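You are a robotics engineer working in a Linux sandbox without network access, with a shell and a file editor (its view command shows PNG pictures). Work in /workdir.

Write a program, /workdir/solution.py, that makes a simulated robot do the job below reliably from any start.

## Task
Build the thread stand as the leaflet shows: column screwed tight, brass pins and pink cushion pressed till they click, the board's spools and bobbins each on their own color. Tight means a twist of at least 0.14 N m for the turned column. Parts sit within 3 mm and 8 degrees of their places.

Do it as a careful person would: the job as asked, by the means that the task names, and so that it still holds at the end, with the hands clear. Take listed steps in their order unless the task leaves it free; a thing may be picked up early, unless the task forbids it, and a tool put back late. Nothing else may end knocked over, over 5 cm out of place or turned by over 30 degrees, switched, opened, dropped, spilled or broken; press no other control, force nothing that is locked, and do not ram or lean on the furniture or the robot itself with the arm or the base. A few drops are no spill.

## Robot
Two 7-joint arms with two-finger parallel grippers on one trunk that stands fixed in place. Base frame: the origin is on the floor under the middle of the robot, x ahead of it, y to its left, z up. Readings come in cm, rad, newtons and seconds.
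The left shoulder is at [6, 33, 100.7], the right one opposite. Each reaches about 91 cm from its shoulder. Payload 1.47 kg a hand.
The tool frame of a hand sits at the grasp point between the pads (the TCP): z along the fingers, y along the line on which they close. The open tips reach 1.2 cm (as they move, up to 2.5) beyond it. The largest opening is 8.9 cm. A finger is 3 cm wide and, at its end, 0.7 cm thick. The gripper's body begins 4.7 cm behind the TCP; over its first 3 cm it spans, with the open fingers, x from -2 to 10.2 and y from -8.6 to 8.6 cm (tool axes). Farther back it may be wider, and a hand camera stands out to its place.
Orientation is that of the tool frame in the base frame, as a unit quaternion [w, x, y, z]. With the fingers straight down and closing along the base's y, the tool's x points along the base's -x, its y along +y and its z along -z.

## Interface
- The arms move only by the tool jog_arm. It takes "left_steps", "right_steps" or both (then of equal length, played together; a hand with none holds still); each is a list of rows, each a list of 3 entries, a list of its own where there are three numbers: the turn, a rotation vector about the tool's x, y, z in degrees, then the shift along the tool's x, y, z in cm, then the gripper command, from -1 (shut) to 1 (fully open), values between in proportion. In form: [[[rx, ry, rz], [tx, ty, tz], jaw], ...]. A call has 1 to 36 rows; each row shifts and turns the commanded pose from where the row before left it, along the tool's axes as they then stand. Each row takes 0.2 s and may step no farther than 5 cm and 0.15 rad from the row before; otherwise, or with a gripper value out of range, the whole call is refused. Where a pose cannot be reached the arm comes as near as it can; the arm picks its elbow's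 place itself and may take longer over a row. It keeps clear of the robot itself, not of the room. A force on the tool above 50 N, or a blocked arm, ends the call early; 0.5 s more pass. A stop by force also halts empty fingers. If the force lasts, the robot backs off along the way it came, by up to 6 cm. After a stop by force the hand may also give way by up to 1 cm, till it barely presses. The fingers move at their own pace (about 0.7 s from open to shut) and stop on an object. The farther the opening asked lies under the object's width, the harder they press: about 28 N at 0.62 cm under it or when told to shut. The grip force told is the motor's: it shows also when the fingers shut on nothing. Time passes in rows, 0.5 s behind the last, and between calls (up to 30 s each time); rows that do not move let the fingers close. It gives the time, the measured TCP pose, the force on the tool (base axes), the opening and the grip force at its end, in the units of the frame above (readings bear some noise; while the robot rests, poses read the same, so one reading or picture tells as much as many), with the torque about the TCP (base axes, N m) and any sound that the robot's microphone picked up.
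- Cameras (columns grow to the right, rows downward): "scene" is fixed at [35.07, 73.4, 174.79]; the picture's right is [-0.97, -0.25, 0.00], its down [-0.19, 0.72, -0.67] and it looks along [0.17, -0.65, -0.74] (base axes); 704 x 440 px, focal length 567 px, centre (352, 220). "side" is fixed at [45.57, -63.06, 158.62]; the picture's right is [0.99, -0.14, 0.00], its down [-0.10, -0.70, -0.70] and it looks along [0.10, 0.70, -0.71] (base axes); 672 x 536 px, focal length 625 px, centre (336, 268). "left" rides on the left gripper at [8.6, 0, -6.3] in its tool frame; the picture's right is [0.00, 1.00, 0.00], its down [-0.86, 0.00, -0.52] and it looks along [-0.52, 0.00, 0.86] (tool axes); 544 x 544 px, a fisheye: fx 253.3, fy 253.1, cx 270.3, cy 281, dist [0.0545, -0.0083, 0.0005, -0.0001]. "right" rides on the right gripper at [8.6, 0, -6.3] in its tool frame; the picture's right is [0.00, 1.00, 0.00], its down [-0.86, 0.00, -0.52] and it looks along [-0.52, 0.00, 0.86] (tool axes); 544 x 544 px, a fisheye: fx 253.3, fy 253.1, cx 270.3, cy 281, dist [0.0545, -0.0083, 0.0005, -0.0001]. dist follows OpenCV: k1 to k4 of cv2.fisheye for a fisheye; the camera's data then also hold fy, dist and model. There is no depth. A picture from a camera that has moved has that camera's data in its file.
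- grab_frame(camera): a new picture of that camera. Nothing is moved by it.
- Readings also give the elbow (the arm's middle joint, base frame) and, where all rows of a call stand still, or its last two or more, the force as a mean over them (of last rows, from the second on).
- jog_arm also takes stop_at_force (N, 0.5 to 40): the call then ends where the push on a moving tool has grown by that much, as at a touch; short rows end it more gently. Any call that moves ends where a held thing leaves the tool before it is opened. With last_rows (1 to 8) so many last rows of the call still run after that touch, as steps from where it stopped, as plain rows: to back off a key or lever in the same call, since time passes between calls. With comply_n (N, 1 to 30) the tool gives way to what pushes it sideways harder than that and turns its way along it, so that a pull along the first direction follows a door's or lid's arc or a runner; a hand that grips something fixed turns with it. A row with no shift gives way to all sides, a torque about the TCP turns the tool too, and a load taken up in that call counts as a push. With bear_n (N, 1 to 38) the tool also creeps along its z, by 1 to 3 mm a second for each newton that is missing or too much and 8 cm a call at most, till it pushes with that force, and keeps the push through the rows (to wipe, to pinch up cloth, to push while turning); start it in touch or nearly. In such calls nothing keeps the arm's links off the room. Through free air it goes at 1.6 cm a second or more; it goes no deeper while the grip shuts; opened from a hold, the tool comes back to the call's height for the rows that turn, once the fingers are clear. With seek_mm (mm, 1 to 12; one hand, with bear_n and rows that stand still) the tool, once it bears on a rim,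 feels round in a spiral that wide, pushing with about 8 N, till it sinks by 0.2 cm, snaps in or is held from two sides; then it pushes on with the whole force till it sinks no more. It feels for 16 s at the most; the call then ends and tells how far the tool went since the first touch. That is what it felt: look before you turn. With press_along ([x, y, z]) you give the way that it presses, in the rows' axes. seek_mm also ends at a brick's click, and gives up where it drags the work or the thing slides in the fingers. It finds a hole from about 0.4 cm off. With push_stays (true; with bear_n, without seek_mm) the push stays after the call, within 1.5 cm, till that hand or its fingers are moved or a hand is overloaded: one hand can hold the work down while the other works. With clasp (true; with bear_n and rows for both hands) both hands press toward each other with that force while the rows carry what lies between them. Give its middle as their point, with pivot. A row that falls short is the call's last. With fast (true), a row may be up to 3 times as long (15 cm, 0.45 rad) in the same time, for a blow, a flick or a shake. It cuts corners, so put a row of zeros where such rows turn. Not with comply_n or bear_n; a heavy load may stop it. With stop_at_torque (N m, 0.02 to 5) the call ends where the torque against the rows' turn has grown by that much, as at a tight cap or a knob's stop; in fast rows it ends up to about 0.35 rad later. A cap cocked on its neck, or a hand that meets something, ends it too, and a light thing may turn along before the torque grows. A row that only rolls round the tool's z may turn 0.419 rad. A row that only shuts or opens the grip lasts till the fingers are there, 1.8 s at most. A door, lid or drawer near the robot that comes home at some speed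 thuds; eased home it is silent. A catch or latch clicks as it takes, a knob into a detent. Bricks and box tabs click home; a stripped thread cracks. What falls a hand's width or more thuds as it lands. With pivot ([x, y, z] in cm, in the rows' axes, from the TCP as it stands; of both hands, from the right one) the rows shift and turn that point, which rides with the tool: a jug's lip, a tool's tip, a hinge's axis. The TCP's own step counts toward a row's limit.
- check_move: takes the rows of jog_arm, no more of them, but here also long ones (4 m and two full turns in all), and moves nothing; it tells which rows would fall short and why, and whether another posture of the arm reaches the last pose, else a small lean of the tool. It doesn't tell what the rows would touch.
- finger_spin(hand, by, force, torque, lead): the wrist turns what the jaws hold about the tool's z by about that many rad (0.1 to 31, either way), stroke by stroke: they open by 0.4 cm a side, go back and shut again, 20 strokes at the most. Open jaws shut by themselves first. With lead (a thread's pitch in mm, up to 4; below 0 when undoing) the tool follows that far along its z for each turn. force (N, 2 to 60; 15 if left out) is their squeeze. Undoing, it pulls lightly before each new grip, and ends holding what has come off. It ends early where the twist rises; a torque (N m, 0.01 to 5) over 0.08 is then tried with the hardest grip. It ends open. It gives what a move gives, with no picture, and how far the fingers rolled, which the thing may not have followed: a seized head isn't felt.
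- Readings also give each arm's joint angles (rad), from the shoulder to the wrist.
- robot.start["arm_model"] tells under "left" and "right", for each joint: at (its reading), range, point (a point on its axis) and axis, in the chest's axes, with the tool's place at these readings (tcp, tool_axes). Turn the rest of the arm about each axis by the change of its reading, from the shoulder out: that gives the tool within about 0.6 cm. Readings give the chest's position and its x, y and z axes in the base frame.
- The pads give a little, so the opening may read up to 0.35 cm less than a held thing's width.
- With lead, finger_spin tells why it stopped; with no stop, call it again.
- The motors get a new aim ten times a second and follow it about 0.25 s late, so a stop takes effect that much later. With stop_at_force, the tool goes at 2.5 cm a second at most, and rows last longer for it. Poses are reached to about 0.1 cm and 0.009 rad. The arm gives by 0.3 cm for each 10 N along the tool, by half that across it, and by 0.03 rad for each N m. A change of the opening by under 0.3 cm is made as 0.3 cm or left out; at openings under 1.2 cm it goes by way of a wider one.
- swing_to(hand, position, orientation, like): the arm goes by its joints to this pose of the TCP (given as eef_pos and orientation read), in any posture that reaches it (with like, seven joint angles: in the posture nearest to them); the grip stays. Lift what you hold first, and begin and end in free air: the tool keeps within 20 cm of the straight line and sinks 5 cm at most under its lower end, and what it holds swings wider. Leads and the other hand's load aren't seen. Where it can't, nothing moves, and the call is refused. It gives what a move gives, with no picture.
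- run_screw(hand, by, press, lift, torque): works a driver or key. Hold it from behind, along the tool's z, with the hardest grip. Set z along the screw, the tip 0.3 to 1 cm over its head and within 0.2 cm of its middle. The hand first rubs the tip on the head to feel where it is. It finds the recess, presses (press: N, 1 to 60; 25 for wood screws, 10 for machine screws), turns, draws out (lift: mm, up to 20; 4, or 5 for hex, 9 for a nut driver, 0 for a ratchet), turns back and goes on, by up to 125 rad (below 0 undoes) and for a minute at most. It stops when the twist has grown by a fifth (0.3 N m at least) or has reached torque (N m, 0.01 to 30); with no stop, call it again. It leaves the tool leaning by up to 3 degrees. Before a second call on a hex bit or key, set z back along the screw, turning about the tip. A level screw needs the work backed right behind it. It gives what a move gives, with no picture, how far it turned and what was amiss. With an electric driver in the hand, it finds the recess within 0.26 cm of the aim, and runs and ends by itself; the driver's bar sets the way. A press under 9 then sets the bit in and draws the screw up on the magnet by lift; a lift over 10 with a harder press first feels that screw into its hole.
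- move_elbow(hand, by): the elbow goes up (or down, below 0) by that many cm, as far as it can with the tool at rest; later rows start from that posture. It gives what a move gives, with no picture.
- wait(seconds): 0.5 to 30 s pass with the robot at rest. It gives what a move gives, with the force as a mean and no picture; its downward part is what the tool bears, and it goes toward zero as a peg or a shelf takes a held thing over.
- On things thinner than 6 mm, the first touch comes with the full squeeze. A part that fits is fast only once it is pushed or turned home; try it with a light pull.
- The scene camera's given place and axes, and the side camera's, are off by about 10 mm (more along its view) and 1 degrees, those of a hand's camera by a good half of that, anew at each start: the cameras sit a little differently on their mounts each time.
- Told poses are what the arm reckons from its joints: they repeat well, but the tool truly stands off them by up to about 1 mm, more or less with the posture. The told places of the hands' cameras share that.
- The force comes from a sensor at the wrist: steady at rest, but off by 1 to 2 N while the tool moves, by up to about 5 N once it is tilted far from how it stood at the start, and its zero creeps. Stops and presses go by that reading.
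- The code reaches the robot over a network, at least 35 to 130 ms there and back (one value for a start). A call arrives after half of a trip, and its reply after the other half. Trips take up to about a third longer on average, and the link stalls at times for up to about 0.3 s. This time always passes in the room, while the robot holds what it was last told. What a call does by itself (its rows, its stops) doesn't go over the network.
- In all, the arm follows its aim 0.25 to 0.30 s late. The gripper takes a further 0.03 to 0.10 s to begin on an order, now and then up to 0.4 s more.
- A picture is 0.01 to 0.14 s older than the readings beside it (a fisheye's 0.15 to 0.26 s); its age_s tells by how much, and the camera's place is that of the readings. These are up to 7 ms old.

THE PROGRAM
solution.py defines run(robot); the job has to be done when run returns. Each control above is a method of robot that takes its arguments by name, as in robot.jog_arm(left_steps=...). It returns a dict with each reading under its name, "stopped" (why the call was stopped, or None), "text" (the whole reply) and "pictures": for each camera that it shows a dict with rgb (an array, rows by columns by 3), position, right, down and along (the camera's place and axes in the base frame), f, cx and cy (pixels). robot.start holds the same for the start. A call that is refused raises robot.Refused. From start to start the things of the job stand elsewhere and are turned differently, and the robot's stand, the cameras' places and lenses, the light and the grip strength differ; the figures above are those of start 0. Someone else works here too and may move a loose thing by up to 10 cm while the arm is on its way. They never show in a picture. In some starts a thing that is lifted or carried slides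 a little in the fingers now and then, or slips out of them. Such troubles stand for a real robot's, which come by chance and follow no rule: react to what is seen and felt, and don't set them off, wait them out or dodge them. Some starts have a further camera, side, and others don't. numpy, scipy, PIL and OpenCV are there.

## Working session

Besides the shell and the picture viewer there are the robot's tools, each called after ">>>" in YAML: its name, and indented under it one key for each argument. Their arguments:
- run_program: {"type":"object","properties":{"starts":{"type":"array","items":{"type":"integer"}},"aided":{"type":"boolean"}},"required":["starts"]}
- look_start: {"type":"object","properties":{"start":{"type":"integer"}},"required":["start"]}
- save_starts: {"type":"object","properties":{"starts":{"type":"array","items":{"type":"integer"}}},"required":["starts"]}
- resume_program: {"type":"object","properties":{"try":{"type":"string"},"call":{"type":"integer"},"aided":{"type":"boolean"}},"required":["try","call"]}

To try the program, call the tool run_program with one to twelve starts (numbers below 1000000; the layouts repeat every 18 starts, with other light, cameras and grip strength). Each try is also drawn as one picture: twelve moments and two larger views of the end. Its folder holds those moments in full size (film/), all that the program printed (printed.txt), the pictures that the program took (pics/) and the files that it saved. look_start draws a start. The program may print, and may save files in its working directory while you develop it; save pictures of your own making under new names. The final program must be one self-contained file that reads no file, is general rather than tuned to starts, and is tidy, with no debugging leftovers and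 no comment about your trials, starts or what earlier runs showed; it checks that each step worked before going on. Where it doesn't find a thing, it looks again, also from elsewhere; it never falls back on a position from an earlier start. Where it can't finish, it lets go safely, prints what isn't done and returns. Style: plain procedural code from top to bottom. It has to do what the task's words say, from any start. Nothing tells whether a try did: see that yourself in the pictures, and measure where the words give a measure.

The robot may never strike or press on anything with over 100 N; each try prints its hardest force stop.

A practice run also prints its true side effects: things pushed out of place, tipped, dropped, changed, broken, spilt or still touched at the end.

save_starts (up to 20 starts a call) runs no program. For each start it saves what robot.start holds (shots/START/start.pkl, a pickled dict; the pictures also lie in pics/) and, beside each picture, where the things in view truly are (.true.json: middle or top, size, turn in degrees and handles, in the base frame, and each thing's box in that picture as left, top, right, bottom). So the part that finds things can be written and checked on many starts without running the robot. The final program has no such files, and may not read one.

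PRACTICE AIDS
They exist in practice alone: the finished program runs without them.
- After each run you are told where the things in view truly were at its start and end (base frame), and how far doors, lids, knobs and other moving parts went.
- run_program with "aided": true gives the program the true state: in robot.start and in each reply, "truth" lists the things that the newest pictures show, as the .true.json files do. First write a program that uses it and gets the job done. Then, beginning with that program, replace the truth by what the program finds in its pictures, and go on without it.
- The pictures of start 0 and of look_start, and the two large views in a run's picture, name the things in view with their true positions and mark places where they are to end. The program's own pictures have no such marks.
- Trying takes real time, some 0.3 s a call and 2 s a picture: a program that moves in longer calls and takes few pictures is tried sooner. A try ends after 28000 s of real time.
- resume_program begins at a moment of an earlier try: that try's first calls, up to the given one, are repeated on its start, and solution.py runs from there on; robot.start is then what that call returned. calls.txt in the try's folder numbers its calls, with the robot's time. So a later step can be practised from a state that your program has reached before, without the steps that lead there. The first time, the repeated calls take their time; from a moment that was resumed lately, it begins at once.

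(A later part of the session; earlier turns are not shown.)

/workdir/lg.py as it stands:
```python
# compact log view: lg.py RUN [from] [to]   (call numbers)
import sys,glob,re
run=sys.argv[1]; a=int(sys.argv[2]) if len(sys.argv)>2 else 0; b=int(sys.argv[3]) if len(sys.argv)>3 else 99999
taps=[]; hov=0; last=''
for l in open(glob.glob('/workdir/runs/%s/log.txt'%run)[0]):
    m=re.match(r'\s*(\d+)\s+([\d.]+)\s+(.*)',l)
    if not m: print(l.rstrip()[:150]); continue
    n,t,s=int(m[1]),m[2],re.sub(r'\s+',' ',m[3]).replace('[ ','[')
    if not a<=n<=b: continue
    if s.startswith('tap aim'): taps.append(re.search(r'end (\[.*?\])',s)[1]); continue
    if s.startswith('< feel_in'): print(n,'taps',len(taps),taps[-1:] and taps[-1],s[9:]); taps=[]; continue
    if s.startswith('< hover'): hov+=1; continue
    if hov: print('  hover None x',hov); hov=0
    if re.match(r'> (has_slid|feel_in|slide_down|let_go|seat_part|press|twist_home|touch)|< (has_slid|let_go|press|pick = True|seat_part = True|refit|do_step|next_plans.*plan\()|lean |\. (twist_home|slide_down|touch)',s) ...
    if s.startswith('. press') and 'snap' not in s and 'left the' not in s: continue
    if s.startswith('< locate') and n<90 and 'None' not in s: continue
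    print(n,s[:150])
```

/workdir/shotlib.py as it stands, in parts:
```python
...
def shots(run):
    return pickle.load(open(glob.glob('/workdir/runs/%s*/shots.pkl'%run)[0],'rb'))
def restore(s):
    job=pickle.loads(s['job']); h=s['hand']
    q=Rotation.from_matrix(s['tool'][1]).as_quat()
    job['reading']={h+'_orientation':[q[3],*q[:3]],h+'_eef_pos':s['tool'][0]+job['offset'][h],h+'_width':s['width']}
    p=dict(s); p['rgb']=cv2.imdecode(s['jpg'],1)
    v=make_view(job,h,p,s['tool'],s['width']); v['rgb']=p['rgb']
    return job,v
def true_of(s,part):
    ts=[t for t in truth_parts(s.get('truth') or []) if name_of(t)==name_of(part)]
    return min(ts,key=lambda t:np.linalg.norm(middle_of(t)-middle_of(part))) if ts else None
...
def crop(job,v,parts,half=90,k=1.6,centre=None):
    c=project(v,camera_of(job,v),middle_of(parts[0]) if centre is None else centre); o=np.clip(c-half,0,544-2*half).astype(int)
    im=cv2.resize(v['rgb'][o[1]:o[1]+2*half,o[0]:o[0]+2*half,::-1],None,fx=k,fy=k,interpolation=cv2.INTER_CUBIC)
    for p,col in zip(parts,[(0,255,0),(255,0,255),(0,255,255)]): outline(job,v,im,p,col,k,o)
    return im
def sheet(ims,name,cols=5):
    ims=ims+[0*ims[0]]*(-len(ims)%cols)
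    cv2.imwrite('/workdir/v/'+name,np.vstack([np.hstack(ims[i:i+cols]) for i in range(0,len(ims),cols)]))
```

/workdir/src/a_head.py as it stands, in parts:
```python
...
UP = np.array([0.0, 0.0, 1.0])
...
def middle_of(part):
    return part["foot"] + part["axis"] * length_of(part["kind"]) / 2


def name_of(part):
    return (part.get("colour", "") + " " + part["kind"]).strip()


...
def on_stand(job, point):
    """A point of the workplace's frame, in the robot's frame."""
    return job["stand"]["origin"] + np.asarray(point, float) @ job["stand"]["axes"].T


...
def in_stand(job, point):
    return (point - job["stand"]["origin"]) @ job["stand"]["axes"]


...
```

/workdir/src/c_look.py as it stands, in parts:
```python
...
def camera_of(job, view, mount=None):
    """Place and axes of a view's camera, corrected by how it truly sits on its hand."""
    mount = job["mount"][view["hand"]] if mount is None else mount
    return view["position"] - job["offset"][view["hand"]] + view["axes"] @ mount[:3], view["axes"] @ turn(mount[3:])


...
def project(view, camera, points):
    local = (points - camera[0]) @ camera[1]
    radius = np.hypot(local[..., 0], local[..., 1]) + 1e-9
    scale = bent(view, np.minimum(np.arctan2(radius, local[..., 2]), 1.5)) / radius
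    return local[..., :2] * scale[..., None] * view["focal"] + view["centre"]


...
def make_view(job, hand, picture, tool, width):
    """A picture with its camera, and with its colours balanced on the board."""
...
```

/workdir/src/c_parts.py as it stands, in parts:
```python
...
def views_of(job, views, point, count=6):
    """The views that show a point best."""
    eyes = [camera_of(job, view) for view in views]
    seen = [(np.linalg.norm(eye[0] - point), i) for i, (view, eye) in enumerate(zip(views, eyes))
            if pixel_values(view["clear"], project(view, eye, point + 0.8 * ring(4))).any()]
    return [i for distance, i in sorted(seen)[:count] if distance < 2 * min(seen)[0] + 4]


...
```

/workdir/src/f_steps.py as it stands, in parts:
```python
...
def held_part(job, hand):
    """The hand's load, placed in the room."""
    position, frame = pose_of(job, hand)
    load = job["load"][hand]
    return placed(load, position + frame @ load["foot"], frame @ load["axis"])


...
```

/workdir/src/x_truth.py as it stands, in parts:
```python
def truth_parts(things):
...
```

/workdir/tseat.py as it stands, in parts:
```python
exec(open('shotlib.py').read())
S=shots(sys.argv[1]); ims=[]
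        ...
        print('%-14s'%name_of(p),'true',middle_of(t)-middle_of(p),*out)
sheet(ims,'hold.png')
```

```bash
cd /workdir; python lg.py 019_start14 111 219 | head -20; python lg.py 019_start14 480 500; python lg.py 019_start14 576 700 | head -50
```

```text
111 on seat column 1 True true-est [-0.04 -0.03 0.29] tilt 0
111 > screw_tight column [0. 0. 5.4] [0. 0. 1.]
117 seen_again column [0. 0. 5.4] [0. 0. 1.] -> [-0.04 0.01 0. ] m0.40 c0.00 true-est [0. -0.04 -0.01] tilt 0
194 . screw_tight [68.74 4.03 96.72] F [-1. -0.3 -0.1] T [-0.1 0.01 -0.05] w 2.52 16.6 the torque grew by the amount asked; the commanded pose is n
206 < twist_home = 0.21
219 < screw_tight = True
219 > pick plan(left pin 6.4 w0.50+1.3 slant 14 lean 14 roll 6 final)
480 on seat pin 4 False true-est [-4.53 -0.01 -2.41] tilt 90
480 < locate [5] pin = pin [-17.18 -44.24 -1.09] [0.73 0.54 0.41] m0.38 c0.73
480 < locate [5] pin = pin [17.85 -25.4 -0.64] [-0.48 0.58 0.66] m0.34 c0.11
480 < search = None
480 > pick plan(right pin 6.2 w0.50+1.3 slant 29 lean 30 roll 5 final)
484 seen_again pin [-5.72 -27. 1.8 ] [-0. -0. 1.] -> [-0.12 0.02 -0. ] m0.54 c-0.16 true-est [0.13 0.03 -0.01] tilt 0
484 seen_again pin [-17.18 -44.24 -1.09] [0.73 0.54 0.41] -> None
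484 < reach_around right pin [-5.72 -27. 1.8 ] [-0. -0. 1.] [62.58 -23.11 94.01] 1.80 = None
484 < pick = False
484 > search 
576 on seat pin 1 True true-est [0.07 0.09 -0.01] tilt 1
576 > pick plan(right pin 4.8 w0.50+1.3 slant 29 lean 40 roll 71 final)
579 seen_again pin [17.85 -25.4 -0.64] [-0.48 0.58 0.66] -> None
579 < reach_around right pin [84.41 -19.48 91.34] 1.80 = None
579 < pick = False
579 > search 
594 < locate [5] pin = pin [-16.78 -45.92 -2.33] [0.97 0.21 0.14] m0.32 c0.65
594 < search = None
594 > pick plan(right pin 5.2 w0.50+1.3 slant 59 lean 25 roll 17 final)
598 seen_again pin [-16.78 -45.92 -2.33] [0.97 0.21 0.14] -> None
598 < reach_around right pin [52.77 -41.39 87.66] 1.80 = None
598 < pick = False
598 > search 
613 < locate [5] pin = pin [-17.24 -44.33 -1.03] [0.75 0.52 0.4 ] m0.32 c0.84
613 < search = None
613 > pick plan(right pin 6.1 w0.50+1.3 slant 29 lean 37 roll 30 final)
617 seen_again pin [-17.24 -44.33 -1.03] [0.75 0.52 0.4 ] -> [-0. 0.06 -0. ] m0.33 c-0.09 true-est [20.41 34.57 -0.78] tilt 90
621 < pick = False
621 > search 
677 < locate [18] pin = None
677 < search = None
677 < next_plans pin = [0]
677 > search 
```

```bash
cd /workdir; sed -n '/^ 352 /,/^ 362 /p' runs/019_start16/log.txt | cut -c1-170; tail -4 runs/019_start11/calls.txt; cat > thold.py <<'EOF'
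exec(open('shotlib.py').read())
ims=[]
for run,ns in (('019_start16',(205,241,322,361,364,714)),('019_start11',(268,)),('019_start14',(230,325)),('019_start0',(165,296,426))):
  for s in shots(run):
    if s['n'] in ns:
        job,v=restore(s); h=s['hand']; p=held_part(job,h); t=true_of(s,p)
        im=crop(job,v,[],half=60,k=3,centre=p['foot']+2*UP); 
        c=project(v,camera_of(job,v),p['foot']+2*UP); o=np.clip(c-60,0,544-120).astype(int)
        x,y=(project(v,camera_of(job,v),p['foot'])+.5-o)*3; cv2.line(im,(int(x)+25,int(y)),(int(x)+45,int(y)),(0,255,0),1)
        cv2.putText(im,'%s %d'%(run[9:],s['n']),(5,15),0,.5,(255,255,255)); ims.append(im)
sheet(ims,'hold.png',4)
EOF
OMP_NUM_THREADS=1 python thold.py
```

```text
 352  562.8    on seat pin 1 True true-est [ 0.11 -0.11  0.05] tilt 3
 352  562.8   < seat_part = True
 352  562.8   < next_plans  pin = [40]plan(right pin 6.8 w0.50+1.3 slant 0 lean 0 roll -5 final)
 352  562.8   > pick  plan(right pin 6.8 w0.50+1.3 slant 0 lean 0 roll -5 final)
 355  567.2     seen_again pin [ -5.73 -22.09   1.8 ] [ 0. -0.  1.] -> [ 0.05  0.01 -0.  ] m0.50 c0.57 true-est [-0.08 -0.07  0.05] tilt 0
 358  573.0   < pick = True
 358  573.0   > seat_part  right {}
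 360  576.5    > has_slid  right
 361  576.5     hold [-0.55  0.    7.2 ] [-0.02 -0.   -1.  ] SLID [-0.65 -0.17  0.05] 1.0 true-est [-0.02 -0.08 -1.45] tilt 12
 361  576.5    < has_slid = True
 363  578.5    > has_slid  right
 364  578.5     hold [ 0.12 -0.    7.26] [-0.02  0.   -1.  ] SLID [ 0.63  0.17 -0.07] 0.1 true-est [-0.9  -0.27 -1.34] tilt 17
 364  578.5    < has_slid = True
 366  580.6    > has_slid  right
 367  580.6     hold [ 0.33 -0.    7.79] [-0.08  0.   -1.  ] SLID [-0.02 -0.   -0.54] 3.3 true-est [-0.56 -0.22 -0.72] tilt 12
 367  580.6    < has_slid = True
 367  580.6    > feel_in  right [59.89 -9.98 94.91]  {}
 367  580.6     lean 1 x [ 0.97  0.26 -0.02]
 369  583.3     tap aim [0.9 0.  2. ] end [0.97 0.16 1.93] F [ -4.34   0.15 -16.9 ] 
 371  586.1     tap aim [0.   0.   2.23] end [ 0.01 -0.01  1.94] F [ -3.64   0.75 -17.1 ] 
 373  588.8     tap aim [-0.05  0.05  2.24] end [-0.03  0.06  1.92] F [ -3.84   0.65 -17.  ] 
 375  591.7     tap aim [-0.05 -0.1   2.24] end [-0.09 -0.14  1.91] F [ -3.74   0.55 -17.3 ] 
 377  594.5     tap aim [ 0.1  -0.02  2.24] end [ 0.1  -0.02  1.93] F [ -3.44   0.65 -17.2 ] 
 379  597.1     tap aim [-0.12  0.    2.24] end [-0.08 -0.01  1.91] F [ -3.64   0.45 -17.1 ] 
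 381  600.0     tap aim [0.08 0.12 2.24] end [-0.02  0.12  1.93] F [ -3.74   0.45 -17.2 ] 
 383  602.7     tap aim [ 0.05 -0.12  2.24] end [ 0.03 -0.12  1.91] F [ -3.34   0.75 -17.3 ] 
 385  605.4     tap aim [0.12 0.1  2.24] end [0.19 0.14 1.87] F [ -3.84   0.65 -17.1 ] 
 387  608.2     tap aim [-0.17  0.05  2.24] end [-0.17 -0.03  1.9 ] F [ -3.74   0.45 -16.8 ] 
 389  611.0     tap aim [0.1  0.1  2.24] end [0.05 0.14 1.88] F [ -3.74   0.55 -17.  ] 
 391  613.9     tap aim [-0.15  0.1   2.24] end [-0.21  0.11  1.89] F [ -3.74   0.45 -17.2 ] 
 393  616.8     tap aim [ 0.18 -0.05  2.24] end [ 0.19 -0.11  1.87] F [ -3.54   0.65 -17.5 ] 
 395  619.6     tap aim [0.15 0.03 2.24] end [0.15 0.08 1.88] F [ -3.54   0.85 -16.9 ] 
 397  622.5     tap aim [-0.1   0.18  2.24] end [-0.1   0.15  1.87] F [ -3.74   0.65 -17.4 ] 
 399  625.3     tap aim [ 0.05 -0.2   2.24] end [ 0.01 -0.21  1.86] F [ -3.74   0.65 -17.3 ] 
 401  628.1     tap aim [ 0.1  -0.1   2.24] end [ 0.06 -0.12  1.85] F [ -3.64   0.75 -17.  ] 
 403  631.0     tap aim [-0.17 -0.12  2.24] end [-0.12 -0.05  1.88] F [ -3.74   0.65 -17.1 ] 
 405  633.9     tap aim [0.02 0.25 2.24] end [-0.05  0.19  1.88] F [ -3.84   0.55 -17.3 ] 
 407  636.6     tap aim [0.2  0.   2.24] end [ 0.22 -0.03  1.84] F [ -3.94   0.65 -17.2 ] 
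 409  639.5     tap aim [-0.17 -0.17  2.24] end [-0.15 -0.1   1.86] F [ -3.74   0.85 -17.  ] 
 411  642.5     tap aim [0.08 0.25 2.24] end [0.01 0.26 1.8 ] F [ -3.54   0.75 -17.1 ] 
 413  645.4     tap aim [ 0.15 -0.22  2.24] end [ 0.15 -0.31  1.83] F [ -3.64   0.25 -16.8 ] 
 415  648.3     tap aim [0.08 0.03 2.24] end [0.06 0.03 1.82] F [ -3.64   0.65 -17.2 ] 
 417  651.2     tap aim [-0.12 -0.25  2.24] end [-0.09 -0.19  1.81] F [ -3.74   0.55 -17.3 ] 
 419  654.2     tap aim [-0.27 -0.02  2.24] end [-0.36 -0.06  1.47] F [ -4.54   0.45 -17.2 ] free
 419  654.2    < feel_in = True
 421  656.1    > press  right 15 2.08 [ 3.94 -0.35 17.5 ]
 422  656.1       . press [ 59.45 -10.04  96.03] F [-0.3 -0.1  0.1] T [0.03 0.   0.  ] w 0.49 26.6  
 423  657.9       . press [ 59.37 -10.05  95.61] F [-0.8  0.   0.2] T [0.02 0.05 0.  ] w 0.49 26.3  
 424  659.7       . press [59.33 -9.93 95.32] F [-0.2  0.   0. ] T [0.   0.05 0.01] w 0.49 26.6  
 425  661.5       . press [ 59.37 -10.01  94.94] F [-1.5 -0.3  0.6] T [-0.02  0.12  0.01] w 0.49 25.9  
 426  663.3       . press [59.34 -9.99 94.61] F [-1.   0.2  0.8] T [-0.03  0.08  0.  ] w 0.49 26.5  
 427  665.1       . press [ 59.32 -10.    94.38] F [-1.3  0.3  2.1] T [-0.02  0.11  0.  ] w 0.49 26.5  
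 428  666.9       . press [59.37 -9.95 94.12] F [-0.6  0.4  4.5] T [-0.01  0.17  0.  ] w 0.49 27.2  
 428  668.6    < press = None
 430  670.6    > let_go  right
 432  674.1    < let_go = pin [-4.72 -4.03  1.26] [-0.05 -0.02  1.  ] m0.40 c0.57
 433  674.1    on seat pin 1 False true-est [-4.93  3.09 -3.55] tilt 63
 442  688.6    on seat pin 3 False true-est [-4.93  3.09 -3.55] tilt 63
 442  688.6   < seat_part = False
 442  688.6   > search 
 457  702.7    on seat pin 4 False true-est [-4.93  3.09 -3.55] tilt 63
 457  702.7    < locate  [5] pin = pin [-10.09  -0.95  -1.71] [0.86 0.23 0.46] m0.55 c0.61
 457  702.7   < search = None
 457  702.7   < next_plans  pin = [0]
 457  702.7   > search 
 472  717.0    on seat pin 4 False true-est [-4.93  3.09 -3.55] tilt 63
 472  717.0    < locate  [5] pin = pin [-8.94 -0.74 -1.02] [0.86 0.23 0.45] m0.58 c0.59
 472  717.0   < search = None
 472  717.0   < next_plans  pin = [0]
 472  717.0   > search 
 528  786.9    on seat pin 4 False true-est [-4.93  3.09 -3.55] tilt 63
 528  786.9    < locate  [18] pin = pin [-9.09 -0.87 -1.03] [0.86 0.24 0.44] m0.58 c0.65
 528  786.9   < search = None
 528  786.9   < next_plans  pin = [0]
 528  786.9   > search 
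 586  864.3    on seat pin 4 False true-est [-4.93  3.09 -3.55] tilt 63
 586  864.3    < locate  [18] pin = pin [-8.61 -0.74 -0.81] [0.86 0.24 0.45] m0.47 c0.53
 586  864.3   < search = None
 586  864.3   < next_plans  pin = [0]
 586  864.3   > search 
 644  944.0    on seat pin 4 False true-est [-4.93  3.09 -3.55] tilt 63
 644  944.0    < locate  [18] pin = pin [-9.87 -1.09 -1.4 ] [0.87 0.24 0.44] m0.57 c0.66
 644  944.0   < search = None
 644  944.0   < next_plans  pin = [0]
 644  944.0   > search 
 702 1022.0    on seat pin 4 False true-est [-4.93  3.09 -3.55] tilt 63
 702 1022.0    < locate  [18] pin = pin [-10.24  -1.19  -1.55] [0.87 0.24 0.44] m0.60 c0.70
 702 1022.0   < search = None
 702 1022.0   < next_plans  pin = [2]plan(left pin 3.0 w0.50+1.3 slant -59 lean 3 roll -124 final)
 702 1022.0   > pick  plan(left pin 3.0 w0.50+1.3 slant -59 lean 3 roll -124 final)
 706 1031.9     seen_again pin [-10.24  -1.19  -1.55] [0.87 0.24 0.44] -> [ 0.03 -0.02 -0.  ] m0.64 c0.52 true-est [1.11 0.25 0.6 ] tilt 63
 711 1038.4   < pick = True
 711 1038.4   > seat_part  left {}
 713 1042.3    > has_slid  left
 714 1042.3     hold [ 3.69 -0.    4.17] [-0.87  0.   -0.5 ]  true-est [ 0.   -0.03  1.39] tilt 0
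 714 1042.3    < has_slid = False
 714 1042.3    > feel_in  left [ 58.2  -10.66  92.93]  {}
 714 1042.3     lean 59 x [-0.46 -0.19 -0.87]
 716 1046.2     tap aim [0.9 0.  2. ] end [ 0.83 -0.06  0.61] F [-0.01  0.24  0.  ] free
 718 1049.2     tap aim [0.   0.   0.91] end [0.01 0.03 0.02] F [-0.11 -0.06  0.2 ] free
 718 1049.2    < feel_in = True
 719 1050.4    > press  left 15 0.65 [-0.59 -0.04 -1.1 ]
 720 1050.4       . press [ 58.21 -10.64  92.62] F [-0.8  0.5 -1.2] T [ 0.01 -0.23 -0.1 ] w 0.49 26.2  
 721 1052.2       . press [ 58.21 -10.69  92.44] F [-1.2  0.4  2. ] T [ 0.06 -0.23 -0.05] w 0.49 26.0  
 722 1053.9       . press [ 58.25 -10.64  92.22] F [-1.5  0.2  3.5] T [ 0.12 -0.25  0.01] w 0.49 26.8  
 723 1055.7       . press [ 58.25 -10.62  92.22] F [ 0.4 -1.9  1.3] T [ 0.02 -0.31 -0.05] w 0.49 26.0  
 723 1057.1    < press = None
 724 1058.3    > let_go  left
 726 1061.1    < let_go = pin [-4.12 -3.99  1.89] [-0.  0.  1.] m0.64 c0.52
 727 1061.1    on seat pin 1 True true-est [-0.03 -0.01  0.65] tilt 1
 727 1061.1   < seat_part = True
 727 1061.1   > click_home  pin [-4.16 -4.04  3.  ] [0. 0. 1.]
 727 1061.1    > touch  [2] [59.83 -9.99 96.05] 1.50
 728 1061.1       . touch [ 55.85 -11.6   93.61] F [-0.8  0.  -0.8] T [ 0.03 -0.17 -0.04] w 0.0 22.8  
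 731 1067.7       . touch [59.31 -9.95 99.93] F [-1.2 -0.3  0. ] T [ 0.03 -0.18  0.02] w 0.0 22.6  
 732 1068.5       . touch [59.31 -9.95 99.93] F [-1.3 -0.3 -0.3] T [ 0.04 -0.2   0.02] w 0.0 22.6  
 733 1069.7       . touch [ 59.3  -10.    98.24] F [-1.4 -0.4  0.3] T [ 0.05 -0.2   0.03] w 0.0 22.0  the force on the tool changed by as much as was asked; the c
 733 1074.2    < touch = [2]
 733 1074.2    > press  left 37 2.50 [-1.32 -0.28 -0.19]
 734 1074.2       . press [59.33 -9.9  98.21] F [-1.6  0.1  3.5] T [-0.01 -0.26  0.01] w 0.0 22.0  
 735 1076.0       . press [59.39 -9.96 98.09] F [-1.5 -0.3  6.8] T [ 0.05 -0.26  0.02] w 0.0 22.5  
 736 1077.8       . press [ 59.39 -10.03  98.04] F [-1.2 -0.2  9.2] T [ 0.03 -0.24  0.02] w 0.0 22.3  
 737 1079.6       . press [ 59.33 -10.    97.58] F [-1.5 -0.4  8. ] T [ 0.05 -0.26  0.02] w 0.0 22.3 snap 
 738 1081.4       . press [ 59.32 -10.01  97.58] F [-1.1 -0.7  5.6] T [ 0.04 -0.25  0.02] w 0.0 22.0  
 739 1082.8       . press [59.25 -9.94 97.6 ] F [-1.  -0.6  2.3] T [ 0.08 -0.21  0.03] w 0.0 21.9  
 739 1084.1    < press = None
 740 1085.3   < click_home = True
 740 1085.3  < do_step  pin = True
 740 1085.3   < next_plans  spool = [40]plan(right green spool 6.2 w3.15+1.3 slant 29 lean 30 roll 38 final)
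 740 1085.3   > pick  plan(right green spool 6.2 w3.15+1.3 slant 29 lean 30 roll 38 final)
 746 1098.8     seen_again green spool [ 4.26 19.01  0.  ] [-0.  0.  1.] -> [-0.06  0.04  0.  ] m0.69 c0.91 true-est [ 0.05 -0.08  0.04] tilt 0
 751 1105.8   < pick = True
 751 1105.8   > seat_part  right {}
 753 1110.2    > has_slid  right
 754 1110.2     hold [-1.51 -0.    3.88] [ 0.5  -0.   -0.86]  true-est [-0.04 -0.07  0.07] tilt 0
 754 1110.2    < has_slid = False
 754 1110.2    > feel_in  right [ 67.71 -10.71  92.97]  {}
 754 1110.2     lean 30 x [0.43 0.75 0.5 ]
 756 1115.0     tap aim [0.  0.  7.2] end [0.03 0.06 5.09] F [ 0.19 -0.22  0.26] free
 756 1115.0    < feel_in = True
 756 1115.0    > slide_down  right 92.67 [ 0.11 -0.68 -1.06]
 757 1115.0       . slide_down [ 67.76 -10.63  98.09] F [ 0.3 -0.8 -0.8] T [ 0.15 -0.01  0.06] w 3.17 27.9  
 758 1116.2       . slide_down [ 67.81 -10.62  92.98] F [-0.4 -1.3  2.3] T [0.14 0.06 0.07] w 3.17 28.2  
 758 1121.2    < slide_down = 0.31
 759 1122.3    > let_go  right
 761 1125.5    < let_go = green spool [ 4.14 -4.11  2.02] [-0.01  0.    1.  ] m0.69 c0.91
 762 1125.5    on seat green spool 1 True true-est [0.07 0.04 0.05] tilt 0
 762 1125.5   < seat_part = True
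 762 1125.5   < next_plans  spool = [40]plan(left blue spool 6.3 w3.15+1.3 slant 29 lean 30 roll -1 final)
 762 1125.5   > pick  plan(left blue spool 6.3 w3.15+1.3 slant 29 lean 30 roll -1 final)
 767 1135.8     seen_again blue spool [ 2.35 24.2  -0.  ] [-0. -0.  1.] -> [-0.02  0.05  0.  ] m0.69 c0.94 true-est [ 0.01 -0.09  0.05] tilt 0
 770 1140.9   < pick = True
 770 1140.9   > seat_part  left {}
 772 1144.9    > has_slid  left
 773 1144.9     hold [-1.48  0.    3.9 ] [ 0.49  0.   -0.87]  true-est [-0.04 -0.01  0.01] tilt 0
 773 1144.9    < has_slid = False
 773 1144.9    > feel_in  left [67.95 -1.36 92.97]  {}
 773 1144.9     lean 29 x [ 0.33 -0.8   0.49]
 775 1149.7     tap aim [0.  0.  7.2] end [-0.08 -0.09  5.1 ] F [-0.15  0.38 -0.23] free
 775 1149.7    < feel_in = True
 775 1149.7    > slide_down  left 92.67 [-0.85 -0.48 -0.67]
 776 1149.7       . slide_down [67.87 -1.45 98.09] F [-1.  -0.1 -0.8] T [-0.03 -0.15  0.09] w 3.04 27.6  
 777 1150.8       . slide_down [67.93 -1.4  93.02] F [-1.6  0.4  2.4] T [-0.04 -0.11  0.07] w 3.04 28.1  
 777 1155.8    < slide_down = 0.35
 778 1157.0    > let_go  left
 780 1160.1    < let_go = blue spool [4.17 3.98 2.05] [-0.    0.01  1.  ] m0.69 c0.94
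 781 1160.1    on seat blue spool 1 True true-est [ 0.01 -0.05  0.05] tilt 0
 781 1160.1   < seat_part = True
 781 1160.1   < next_plans  spool = [40]plan(right yellow spool 6.6 w3.15+1.3 slant 14 lean 15 roll 4 final)
 781 1160.1   > pick  plan(right yellow spool 6.6 w3.15+1.3 slant 14 lean 15 roll 4 final)
 786 1171.2     seen_again yellow spool [-4.35 19.11  0.  ] [-0. -0.  1.] -> [-0.01 -0.01  0.  ] m0.49 c0.96 true-est [ 0.01 -0.06  0.04] tilt 0
 789 1176.4   < pick = True
 789 1176.4   > seat_part  right {}
 791 1181.3    > has_slid  right
 792 1181.3     hold [-0.86 -0.    3.9 ] [ 0.27 -0.   -0.96] SLID [-0.03 -0.02  0.09] 0.3 true-est [-0.02 -0.01 -0.05] tilt 0
 792 1181.3    < has_slid = True
 794 1183.4    > has_slid  right
 795 1183.4     hold [-0.86 -0.    3.9 ] [ 0.27 -0.   -0.96]  true-est [-0.02  0.01 -0.01] tilt 0
 795 1183.4    < has_slid = False
 795 1183.4    > feel_in  right [ 59.65 -10.1   92.84]  {}
 795 1183.4     lean 15 x [0.83 0.48 0.27]
 797 1188.1     tap aim [0.  0.  7.2] end [0.03 0.04 5.13] F [ 0.3  -0.08 -0.02] free
 797 1188.1    < feel_in = True
 797 1188.1    > slide_down  right 92.54 [ 0.4  -0.52 -0.68]
 798 1188.1       . slide_down [ 59.68 -10.04  97.99] F [ 0.6 -0.6 -0.7] T [0.1  0.07 0.03] w 3.04 28.1  
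 799 1189.3       . slide_down [ 59.73 -10.    92.9 ] F [ 0.  -0.7  0.4] T [0.1  0.   0.02] w 3.04 28.1  the force on the tool changed by as much as was asked; the c
 799 1194.5    < slide_down = 0.36
 800 1195.7    > let_go  right
 802 1198.8    < let_go = yellow spool [-4.1  -3.96  2.06] [ 0. -0.  1.] m0.55 c0.96
 803 1198.8    on seat yellow spool 1 True true-est [0.07 0.09 0.05] tilt 0
 803 1198.8   < seat_part = True
 803 1198.8   < next_plans  spool = [40]plan(left red spool 6.8 w3.15+1.3 slant 0 lean 0 roll -5 final)
 803 1198.8   > pick  plan(left red spool 6.8 w3.15+1.3 slant 0 lean 0 roll -5 final)
 808 1207.2     seen_again red spool [-9.66 30.71  0.  ] [-0. -0.  1.] -> [-0.06 -0.02  0.  ] m0.68 c0.93 true-est [ 0.05 -0.04  0.04] tilt 0
 811 1212.4   < pick = True
 811 1212.4   > seat_part  left {}
 813 1216.9    > has_slid  left
 814 1216.9     hold [-0.03  0.    4.16] [ 0. -0. -1.]  true-est [ 0.01 -0.03  0.  ] tilt 0
 814 1216.9    < has_slid = False
 814 1216.9    > feel_in  left [60.   -1.8  93.01]  {}
 814 1216.9     lean 0 x [ 0.79 -0.61  0.  ]
 816 1221.7     tap aim [0.  0.  7.2] end [ 0.04 -0.01  5.1 ] F [-0.26 -0.53  0.24] free
 816 1221.7    < feel_in = True
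 816 1221.7    > slide_down  left 92.71 [-1.04 -0.17 -0.64]
 817 1221.7       . slide_down [60.04 -1.81 98.13] F [-1.2 -0.8 -0.6] T [ 0.11 -0.16  0.03] w 3.08 28.4  
 818 1222.9       . slide_down [60.07 -1.81 93.05] F [-1.1 -0.3  0. ] T [ 0.06 -0.16  0.01] w 3.08 28.4  the force on the tool changed by as much as was asked; the c
 818 1228.1    < slide_down = 0.34
 819 1229.3    > let_go  left
 821 1232.3    < let_go = red spool [-3.96  4.15  2.04] [-0.  0.  1.] m0.68 c0.93
 822 1232.3    on seat red spool 1 True true-est [ 0.11 -0.01  0.05] tilt 0
 822 1232.3   < seat_part = True
 822 1232.3  < do_step  spool = True
 822 1232.3   < next_plans  bobbin = [80]plan(left yellow bobbin 4.1 w2.00+1.3 slant 14 lean 15 roll -5 final)
 822 1232.3   > pick  plan(left yellow bobbin 4.1 w2.00+1.3 slant 14 lean 15 roll -5 final)
 825 1236.4     seen_again yellow bobbin [ 8.44 28.4  -1.4 ] [-0. -0.  1.] -> [-0.01  0.07  0.  ] m0.81 c1.00 true-est [ 0.01 -0.09  0.05] tilt 0
 830 1242.1   < pick = True
 830 1242.1   > seat_part  left {}
 832 1248.2    > has_slid  left
 833 1248.2     hold [-1.09 -0.    2.8 ] [ 0.26 -0.   -0.97]  true-est [-0.07 -0.01  0.01] tilt 0
 833 1248.2    < has_slid = False
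 833 1248.2    > feel_in  left [ 60.09 -10.19  95.84]  {}
 833 1248.2     lean 14 x [ 0.77 -0.59  0.26]
 835 1252.7     tap aim [0.  0.  3.2] end [-0.  -0.   1.3] F [0.28 0.1  0.31] free
 835 1252.7    < feel_in = True
 835 1252.7    > slide_down  left 95.54 [-1.28 -0.4  -0.71]
 836 1252.7       . slide_down [ 60.09 -10.19  97.19] F [-0.9 -0.2 -0.4] T [ 0.02 -0.12  0.05] w 1.87 27.9  
 837 1253.9       . slide_down [ 60.04 -10.16  95.85] F [-1.2  0.  -0.1] T [-0.01 -0.17  0.04] w 1.87 27.0  the force on the tool changed by as much as was asked; the c
 837 1256.2    < slide_down = 0.31
 838 1257.4    > let_go  left
 840 1260.0    < let_go = yellow bobbin [-4.21 -4.02  4.61] [0. 0. 1.] m0.81 c1.00
 841 1260.0    on seat yellow bobbin 1 True true-est [-0.03 -0.01  0.05] tilt 0
 841 1260.0   < seat_part = True
 841 1260.0   < next_plans  bobbin = [80]plan(right blue bobbin 4.1 w2.00+1.3 slant 14 lean 15 roll -3 final)
 841 1260.0   > pick  plan(right blue bobbin 4.1 w2.00+1.3 slant 14 lean 15 roll -3 final)
 846 1271.7     seen_again blue bobbin [ 1.69 12.3  -1.4 ] [-0. -0.  1.] -> [-0.05  0.02 -0.  ] m0.81 c1.00 true-est [ 0.03 -0.06  0.05] tilt 0
 850 1276.7   < pick = True
 850 1276.7   > seat_part  right {}
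 852 1279.7    > has_slid  right
 853 1279.7     hold [-1.04 -0.    2.87] [ 0.26  0.   -0.97]  true-est [ 0.01 -0.03  0.02] tilt 0
 853 1279.7    < has_slid = False
 853 1279.7    > feel_in  right [68.44 -1.84 95.89]  {}
 853 1279.7     lean 14 x [0.89 0.37 0.26]
 855 1284.2     tap aim [0.  0.  3.2] end [-0.04  0.01  1.42] F [-0.13  0.22 -0.3 ] free
 855 1284.2    < feel_in = True
 855 1284.2    > slide_down  right 95.59 [ 0.43 -0.52 -0.4 ]
 856 1284.2       . slide_down [68.4  -1.8  97.26] F [ 0.5 -0.3 -0.5] T [0.05 0.05 0.02] w 1.96 27.4  
 857 1285.4       . slide_down [68.42 -1.77 95.89] F [ 0.1 -0.7  0.2] T [0.12 0.03 0.04] w 1.96 27.9  the force on the tool changed by as much as was asked; the c
 857 1287.7    < slide_down = 0.30
 858 1288.9    > let_go  right
 860 1291.4    < let_go = blue bobbin [4.16 4.06 4.6 ] [-0.01  0.    1.  ] m0.81 c1.00
 861 1291.4    on seat blue bobbin 1 True true-est [0.01 0.05 0.05] tilt 0
 861 1291.4   < seat_part = True
 861 1291.4   < next_plans  bobbin = [40]plan(right red bobbin 4.6 w2.00+1.3 slant 0 lean 0 roll 0 final)
 861 1291.4   > pick  plan(right red bobbin 4.6 w2.00+1.3 slant 0 lean 0 roll 0 final)
 864 1295.3     seen_again red bobbin [  2.98 -11.2   -1.4 ] [-0.  0.  1.] -> [ 0.01  0.03 -0.  ] m0.84 c0.99 true-est [ 0.03 -0.07  0.05] tilt 0
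 869 1301.0   < pick = True
 869 1301.0   > seat_part  right {}
 871 1305.8    > has_slid  right
 872 1305.8     hold [ 0.03 -0.    2.83] [-0. -0. -1.]  true-est [-0.01  0.01  0.07] tilt 1
 872 1305.8    < has_slid = False
 872 1305.8    > feel_in  right [59.97 -1.8  95.68]  {}
 872 1305.8     lean 0 x [ 0.92  0.38 -0.  ]
 874 1310.3     tap aim [0.  0.  3.2] end [-0.03 -0.01  1.42] F [ 0.16 -0.04  0.11] free
 874 1310.3    < feel_in = True
 874 1310.3    > slide_down  right 95.38 [ 0.54 -0.66 -0.31]
 875 1310.3       . slide_down [59.96 -1.79 97.11] F [ 0.7 -0.7 -0.1] T [0.12 0.09 0.01] w 2.03 27.8  
 876 1311.5       . slide_down [59.98 -1.8  95.65] F [ 0.4 -0.6  0.3] T [0.1  0.07 0.01] w 2.03 27.8  the force on the tool changed by as much as was asked; the c
 876 1313.7    < slide_down = 0.27
 877 1314.9    > let_go  right
 879 1317.8    < let_go = red bobbin [-4.03  4.14  4.57] [ 0.01 -0.    1.  ] m0.84 c0.99
 880 1317.8    on seat red bobbin 1 True true-est [0.01 0.09 0.05] tilt 0
 880 1317.8   < seat_part = True
 880 1317.8   < next_plans  bobbin = [80]plan(left green bobbin 3.7 w2.00+1.3 slant 29 lean 30 roll -2 final)
 880 1317.8   > pick  plan(left green bobbin 3.7 w2.00+1.3 slant 29 lean 30 roll -2 final)
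 885 1327.8     seen_again green bobbin [ 9.63 24.1  -1.4 ] [-0. -0.  1.] -> [-0.01  0.02 -0.  ] m0.80 c1.00 true-est [ 0.03 -0.04  0.05] tilt 0
 889 1332.8   < pick = True
 889 1332.8   > seat_part  left {}
 891 1337.9    > has_slid  left
 892 1337.9     hold [-1.45  0.    2.79] [ 0.5   0.   -0.87]  true-est [-0.01 -0.    0.06] tilt 1
 892 1337.9    < has_slid = False
 892 1337.9    > feel_in  left [ 67.93 -10.07  95.99]  {}
 892 1337.9     lean 29 x [ 0.69 -0.53  0.5 ]
 894 1342.4     tap aim [0.  0.  3.2] end [-0.05  0.02  1.4 ] F [-0.22  0.19  0.28] free
 894 1342.4    < feel_in = True
 894 1342.4    > slide_down  left 95.69 [-0.78 -0.39 -0.88]
 895 1342.4       . slide_down [ 67.88 -10.06  97.42] F [-1.  -0.3 -0.6] T [ 0.01 -0.15  0.09] w 2.0 28.0  
 896 1343.6       . slide_down [ 67.9  -10.07  95.98] F [-1.1 -0.3  2.1] T [ 0.04 -0.15  0.1 ] w 2.0 27.6  
 896 1345.6    < slide_down = 0.29
 897 1346.8    > let_go  left
 899 1349.5    < let_go = green bobbin [ 4.   -4.19  4.59] [0. 0. 1.] m0.80 c1.00
 900 1349.5    on seat green bobbin 1 False true-est [0.07 0.14 0.05] tilt 0
 909 1364.0    on seat green bobbin 3 True true-est [0.07 0.14 0.05] tilt 0
 909 1364.0   < seat_part = True
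 909 1364.0  < do_step  bobbin = True
 909 1364.0   < next_plans  collar = [40]plan(right collar 6.0 w5.55+1.3 slant 0 lean 0 roll -5 final)
 909 1364.0   > pick  plan(right collar 6.0 w5.55+1.3 slant 0 lean 0 roll -5 final)
 914 1375.3     seen_again collar [  3.22 -21.59  -1.2 ] [0. 0. 1.] -> [-0.08  0.01  0.01] m0.50 c0.90 true-est [ 0.09 -0.05  0.04] tilt 0
 917 1379.7   < pick = True
 917 1379.7   > seat_part  right {}
 919 1384.3    > has_slid  right
 920 1384.3     hold [0.04 0.   2.56] [ 0.  0. -1.]  true-est [0.08 0.02 0.05] tilt 0
 920 1384.3    < has_slid = False
 920 1384.3    > feel_in  right [63.97 -5.99 99.92]  {}
 920 1384.3     lean 0 x [0.92 0.38 0.  ]
 922 1387.7     tap aim [0.  0.  2.5] end [0.02 0.02 1.63] F [-0.28 -0.05  0.39] 
 924 1390.4     tap aim [-0.05 -0.05  1.93] end [-0.01  0.03  1.61] F [-0.18 -0.15  0.09] 
 926 1393.1     tap aim [-0.05 -0.1   1.93] end [-0.05 -0.13  1.54] F [ 0.32  1.25 -0.41] 
 928 1395.8     tap aim [ 0.12 -0.05  1.93] end [ 0.15 -0.07  1.76] F [-0.28  0.15  0.49] 
 930 1399.3     tap aim [-0.12  0.05  2.06] end [-0.11  0.05  0.73] F [-0.08 -0.15  0.29] free
 930 1399.3    < feel_in = True
 930 1399.3    > slide_down  right 99.62 [ 0.48 -0.55 -0.49]
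 931 1399.3       . slide_down [ 63.87  -5.91 100.66] F [ 0.6 -0.7 -0.2] T [0.09 0.06 0.01] w 5.6 27.9  
 932 1400.5       . slide_down [63.83 -5.91 99.98] F [ 0.5 -0.4  0.7] T [0.08 0.05 0.01] w 5.6 27.6  the force on the tool changed by as much as was asked; the c
 932 1402.4    < slide_down = 0.36
 933 1403.6    > let_go  right
 935 1406.1    < let_go = collar [-0.15  0.05  9.36] [-0.  0.  1.] m0.50 c0.90
 936 1406.1    on seat collar 1 True true-est [-0.01  0.07  0.05] tilt 0
 936 1406.1   < seat_part = True
 936 1406.1  < do_step  collar = True
 936 1406.1   < next_plans  cushion = [40]plan(right cushion 5.6 w4.65+1.3 slant 0 lean 0 roll 4 final)
 936 1406.1   > pick  plan(right cushion 5.6 w4.65+1.3 slant 0 lean 0 roll 4 final)
 939 1410.1     seen_again cushion [  0.83 -31.3    0.05] [0. 0. 1.] -> [0.07 0.03 0.  ] m0.80 c0.81 true-est [-0.04 -0.07  0.  ] tilt 0
 944 1416.9   < pick = True
 944 1416.9   > seat_part  right {}
 946 1422.3    > has_slid  right
 947 1422.3     hold [0.05 0.   3.9 ] [ 0.01 -0.   -1.  ]  true-est [-0.03 -0.08  0.11] tilt 0
 947 1422.3    < has_slid = False
 947 1422.3    > feel_in  right [ 63.95  -6.   101.75]  {}
 947 1422.3     lean 0 x [0.87 0.5  0.01]
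 949 1426.5     tap aim [0.   0.   2.05] end [-0.02  0.01  0.36] F [ 0.31 -0.1   0.28] free
 949 1426.5    < feel_in = True
 950 1427.7    > press  right 22 0.99 [ 0.29 -0.4  -0.48]
 951 1427.7       . press [ 63.93  -5.97 101.91] F [ 0.6 -0.6  2.4] T [0.08 0.03 0.01] w 4.68 27.6  
 952 1429.5       . press [ 63.92  -5.96 101.89] F [ 0.3 -0.8  7.9] T [0.03 0.07 0.01] w 4.68 27.8  
 953 1431.3       . press [ 63.95  -5.99 101.88] F [ 0.1 -0.3 11.5] T [0.05 0.09 0.01] w 4.68 27.6  
 954 1433.0       . press [ 63.97  -5.98 101.85] F [ 0.8 -1.2 16.9] T [0.05 0.03 0.  ] w 4.68 27.8  
 955 1434.8       . press [ 63.94  -5.99 101.77] F [ 1.  -0.6 18.9] T [-0.03  0.07  0.01] w 4.68 28.0 snap 
 956 1436.4       . press [ 63.97  -5.98 101.77] F [ 0.6  0.4 10. ] T [ 0.01  0.03 -0.01] w 4.68 28.1  
 957 1437.8       . press [ 63.99  -5.97 101.77] F [ 0.3 -0.7  4.7] T [ 0.04 -0.02  0.  ] w 4.68 27.6  
 958 1439.2       . press [ 63.99  -5.98 101.78] F [-0.5  1.3  2.2] T [ 0.13 -0.08 -0.02] w 4.68 27.8  
 958 1440.6    < press = None
 959 1441.8    > let_go  right
 961 1444.8    < let_go = cushion [ 0.05  0.   11.08] [-0.01 -0.01  1.  ] m0.80 c0.81
 962 1444.8    on seat cushion 1 True true-est [-0.01 -0.03  0.1 ] tilt 0
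 962 1444.8   < seat_part = True
 962 1444.8  < do_step  cushion = True
 964 1449.4  end; real 2211 s
443 725.5 s jog_arm
444 727.3 s jog_arm
445 727.5 s check_move
446 731.8 s jog_arm
```

View /workdir/v/hold.png

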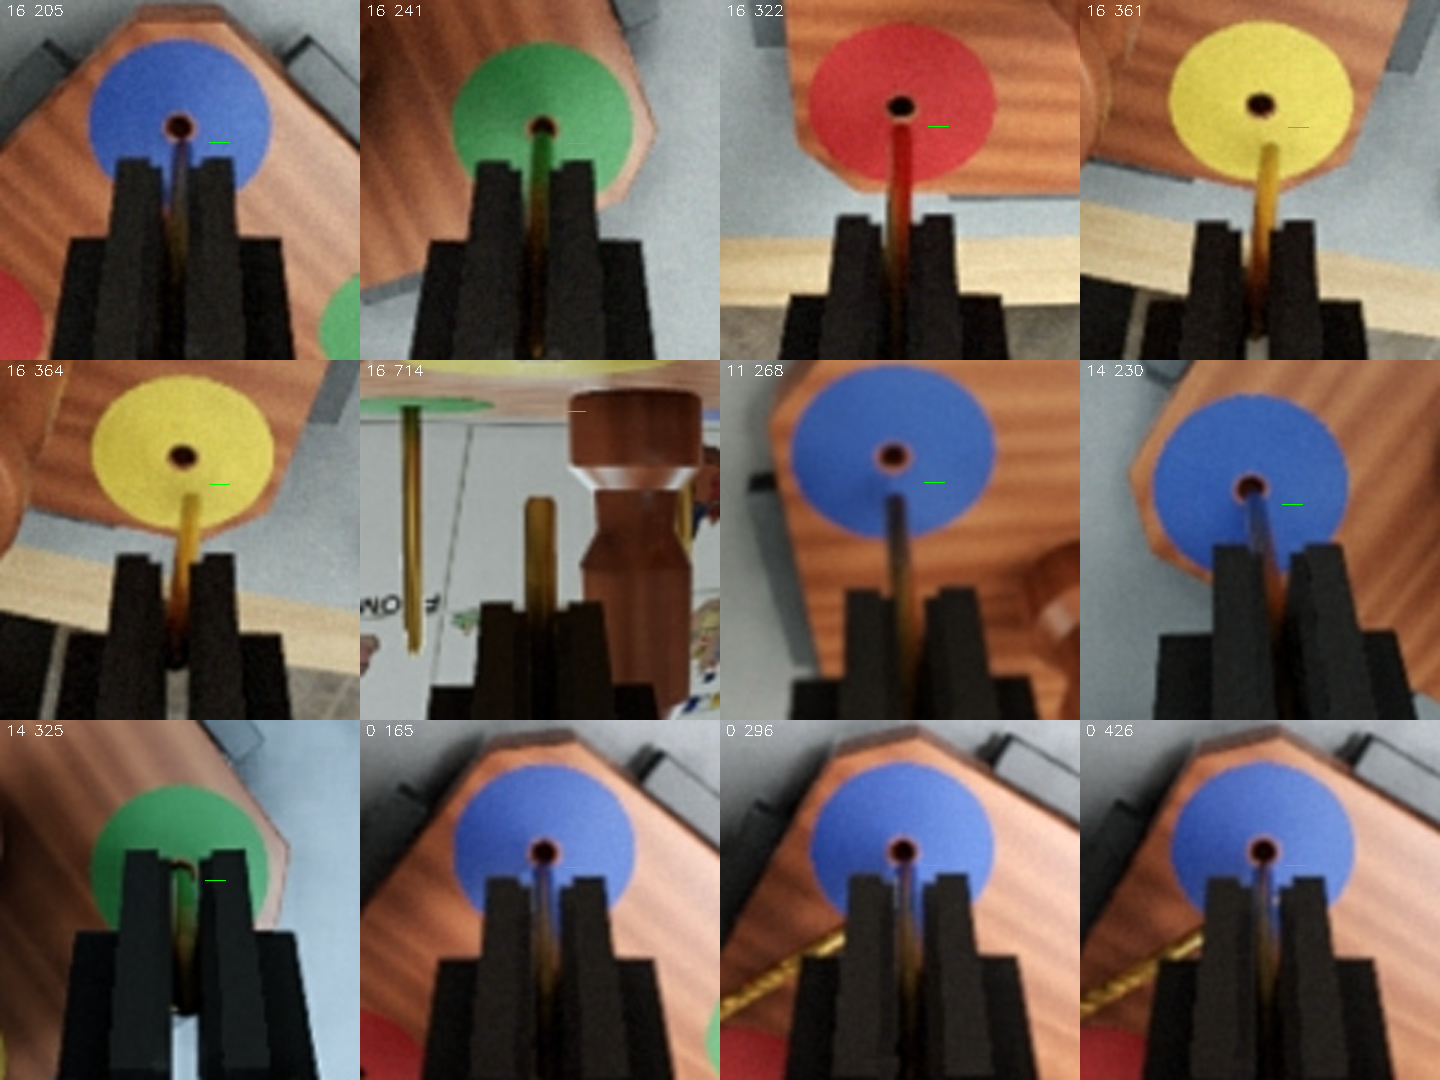

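```bash
cd /workdir; cat >> shotlib.py <<'EOF'
def views_in(S,a,b):
    """views of the shots with call numbers a..b, made with the job of the last one"""
    L=[s for s in S if a<=s['n']<=b]; job,_=restore(L[-1]); V=[]; T=[]
    for s in L:
        p=dict(s); p['rgb']=cv2.imdecode(s['jpg'],1); v=make_view(job,s['hand'],p,s['tool'],s['width']); v['rgb']=p['rgb']; V.append(v)
        for t in truth_parts(s.get('truth') or []):
            if not any(name_of(u)==name_of(t) and np.linalg.norm(middle_of(u)-middle_of(t))<.5 for u in T): T.append(t)
    return job,V,T
def paint_crop(job,v,centre,name,half,k):
    c=project(v,camera_of(job,v),centre); o=np.clip(c-half,0,544-2*half).astype(int)
    return cv2.cvtColor(cv2.resize(v['paint'][name][o[1]:o[1]+2*half,o[0]:o[0]+2*half],None,fx=k,fy=k),cv2.COLOR_GRAY2BGR)
EOF
cat > t.py <<'EOF'
exec(open('shotlib.py').read())
ims=[]
job,V,T=views_in(shots('019_start0'),757,814)
c=on_stand(job,(1,0,0))
idx=views_of(job,V,c,10)[::2]
ims+=[crop(job,V[i],[],96,1.5,c) for i in idx]+[paint_crop(job,V[i],c,'brass',96,1.5) for i in idx]
job,V,T=views_in(shots('019_start11'),87,127)
t=[t for t in T if name_of(t)=='yellow spool'][0]; c=middle_of(t); print(in_stand(job,c),t['axis'])
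idx=views_of(job,V,c,5); print(len(idx))
ims+=[crop(job,V[i],[],36,4,c) for i in idx]
sheet(ims,'hold.png')
EOF
OMP_NUM_THREADS=1 python t.py
```

```text
[13.7  28.64 -0.5 ] [-0.33 -0.02  0.95]
5
```

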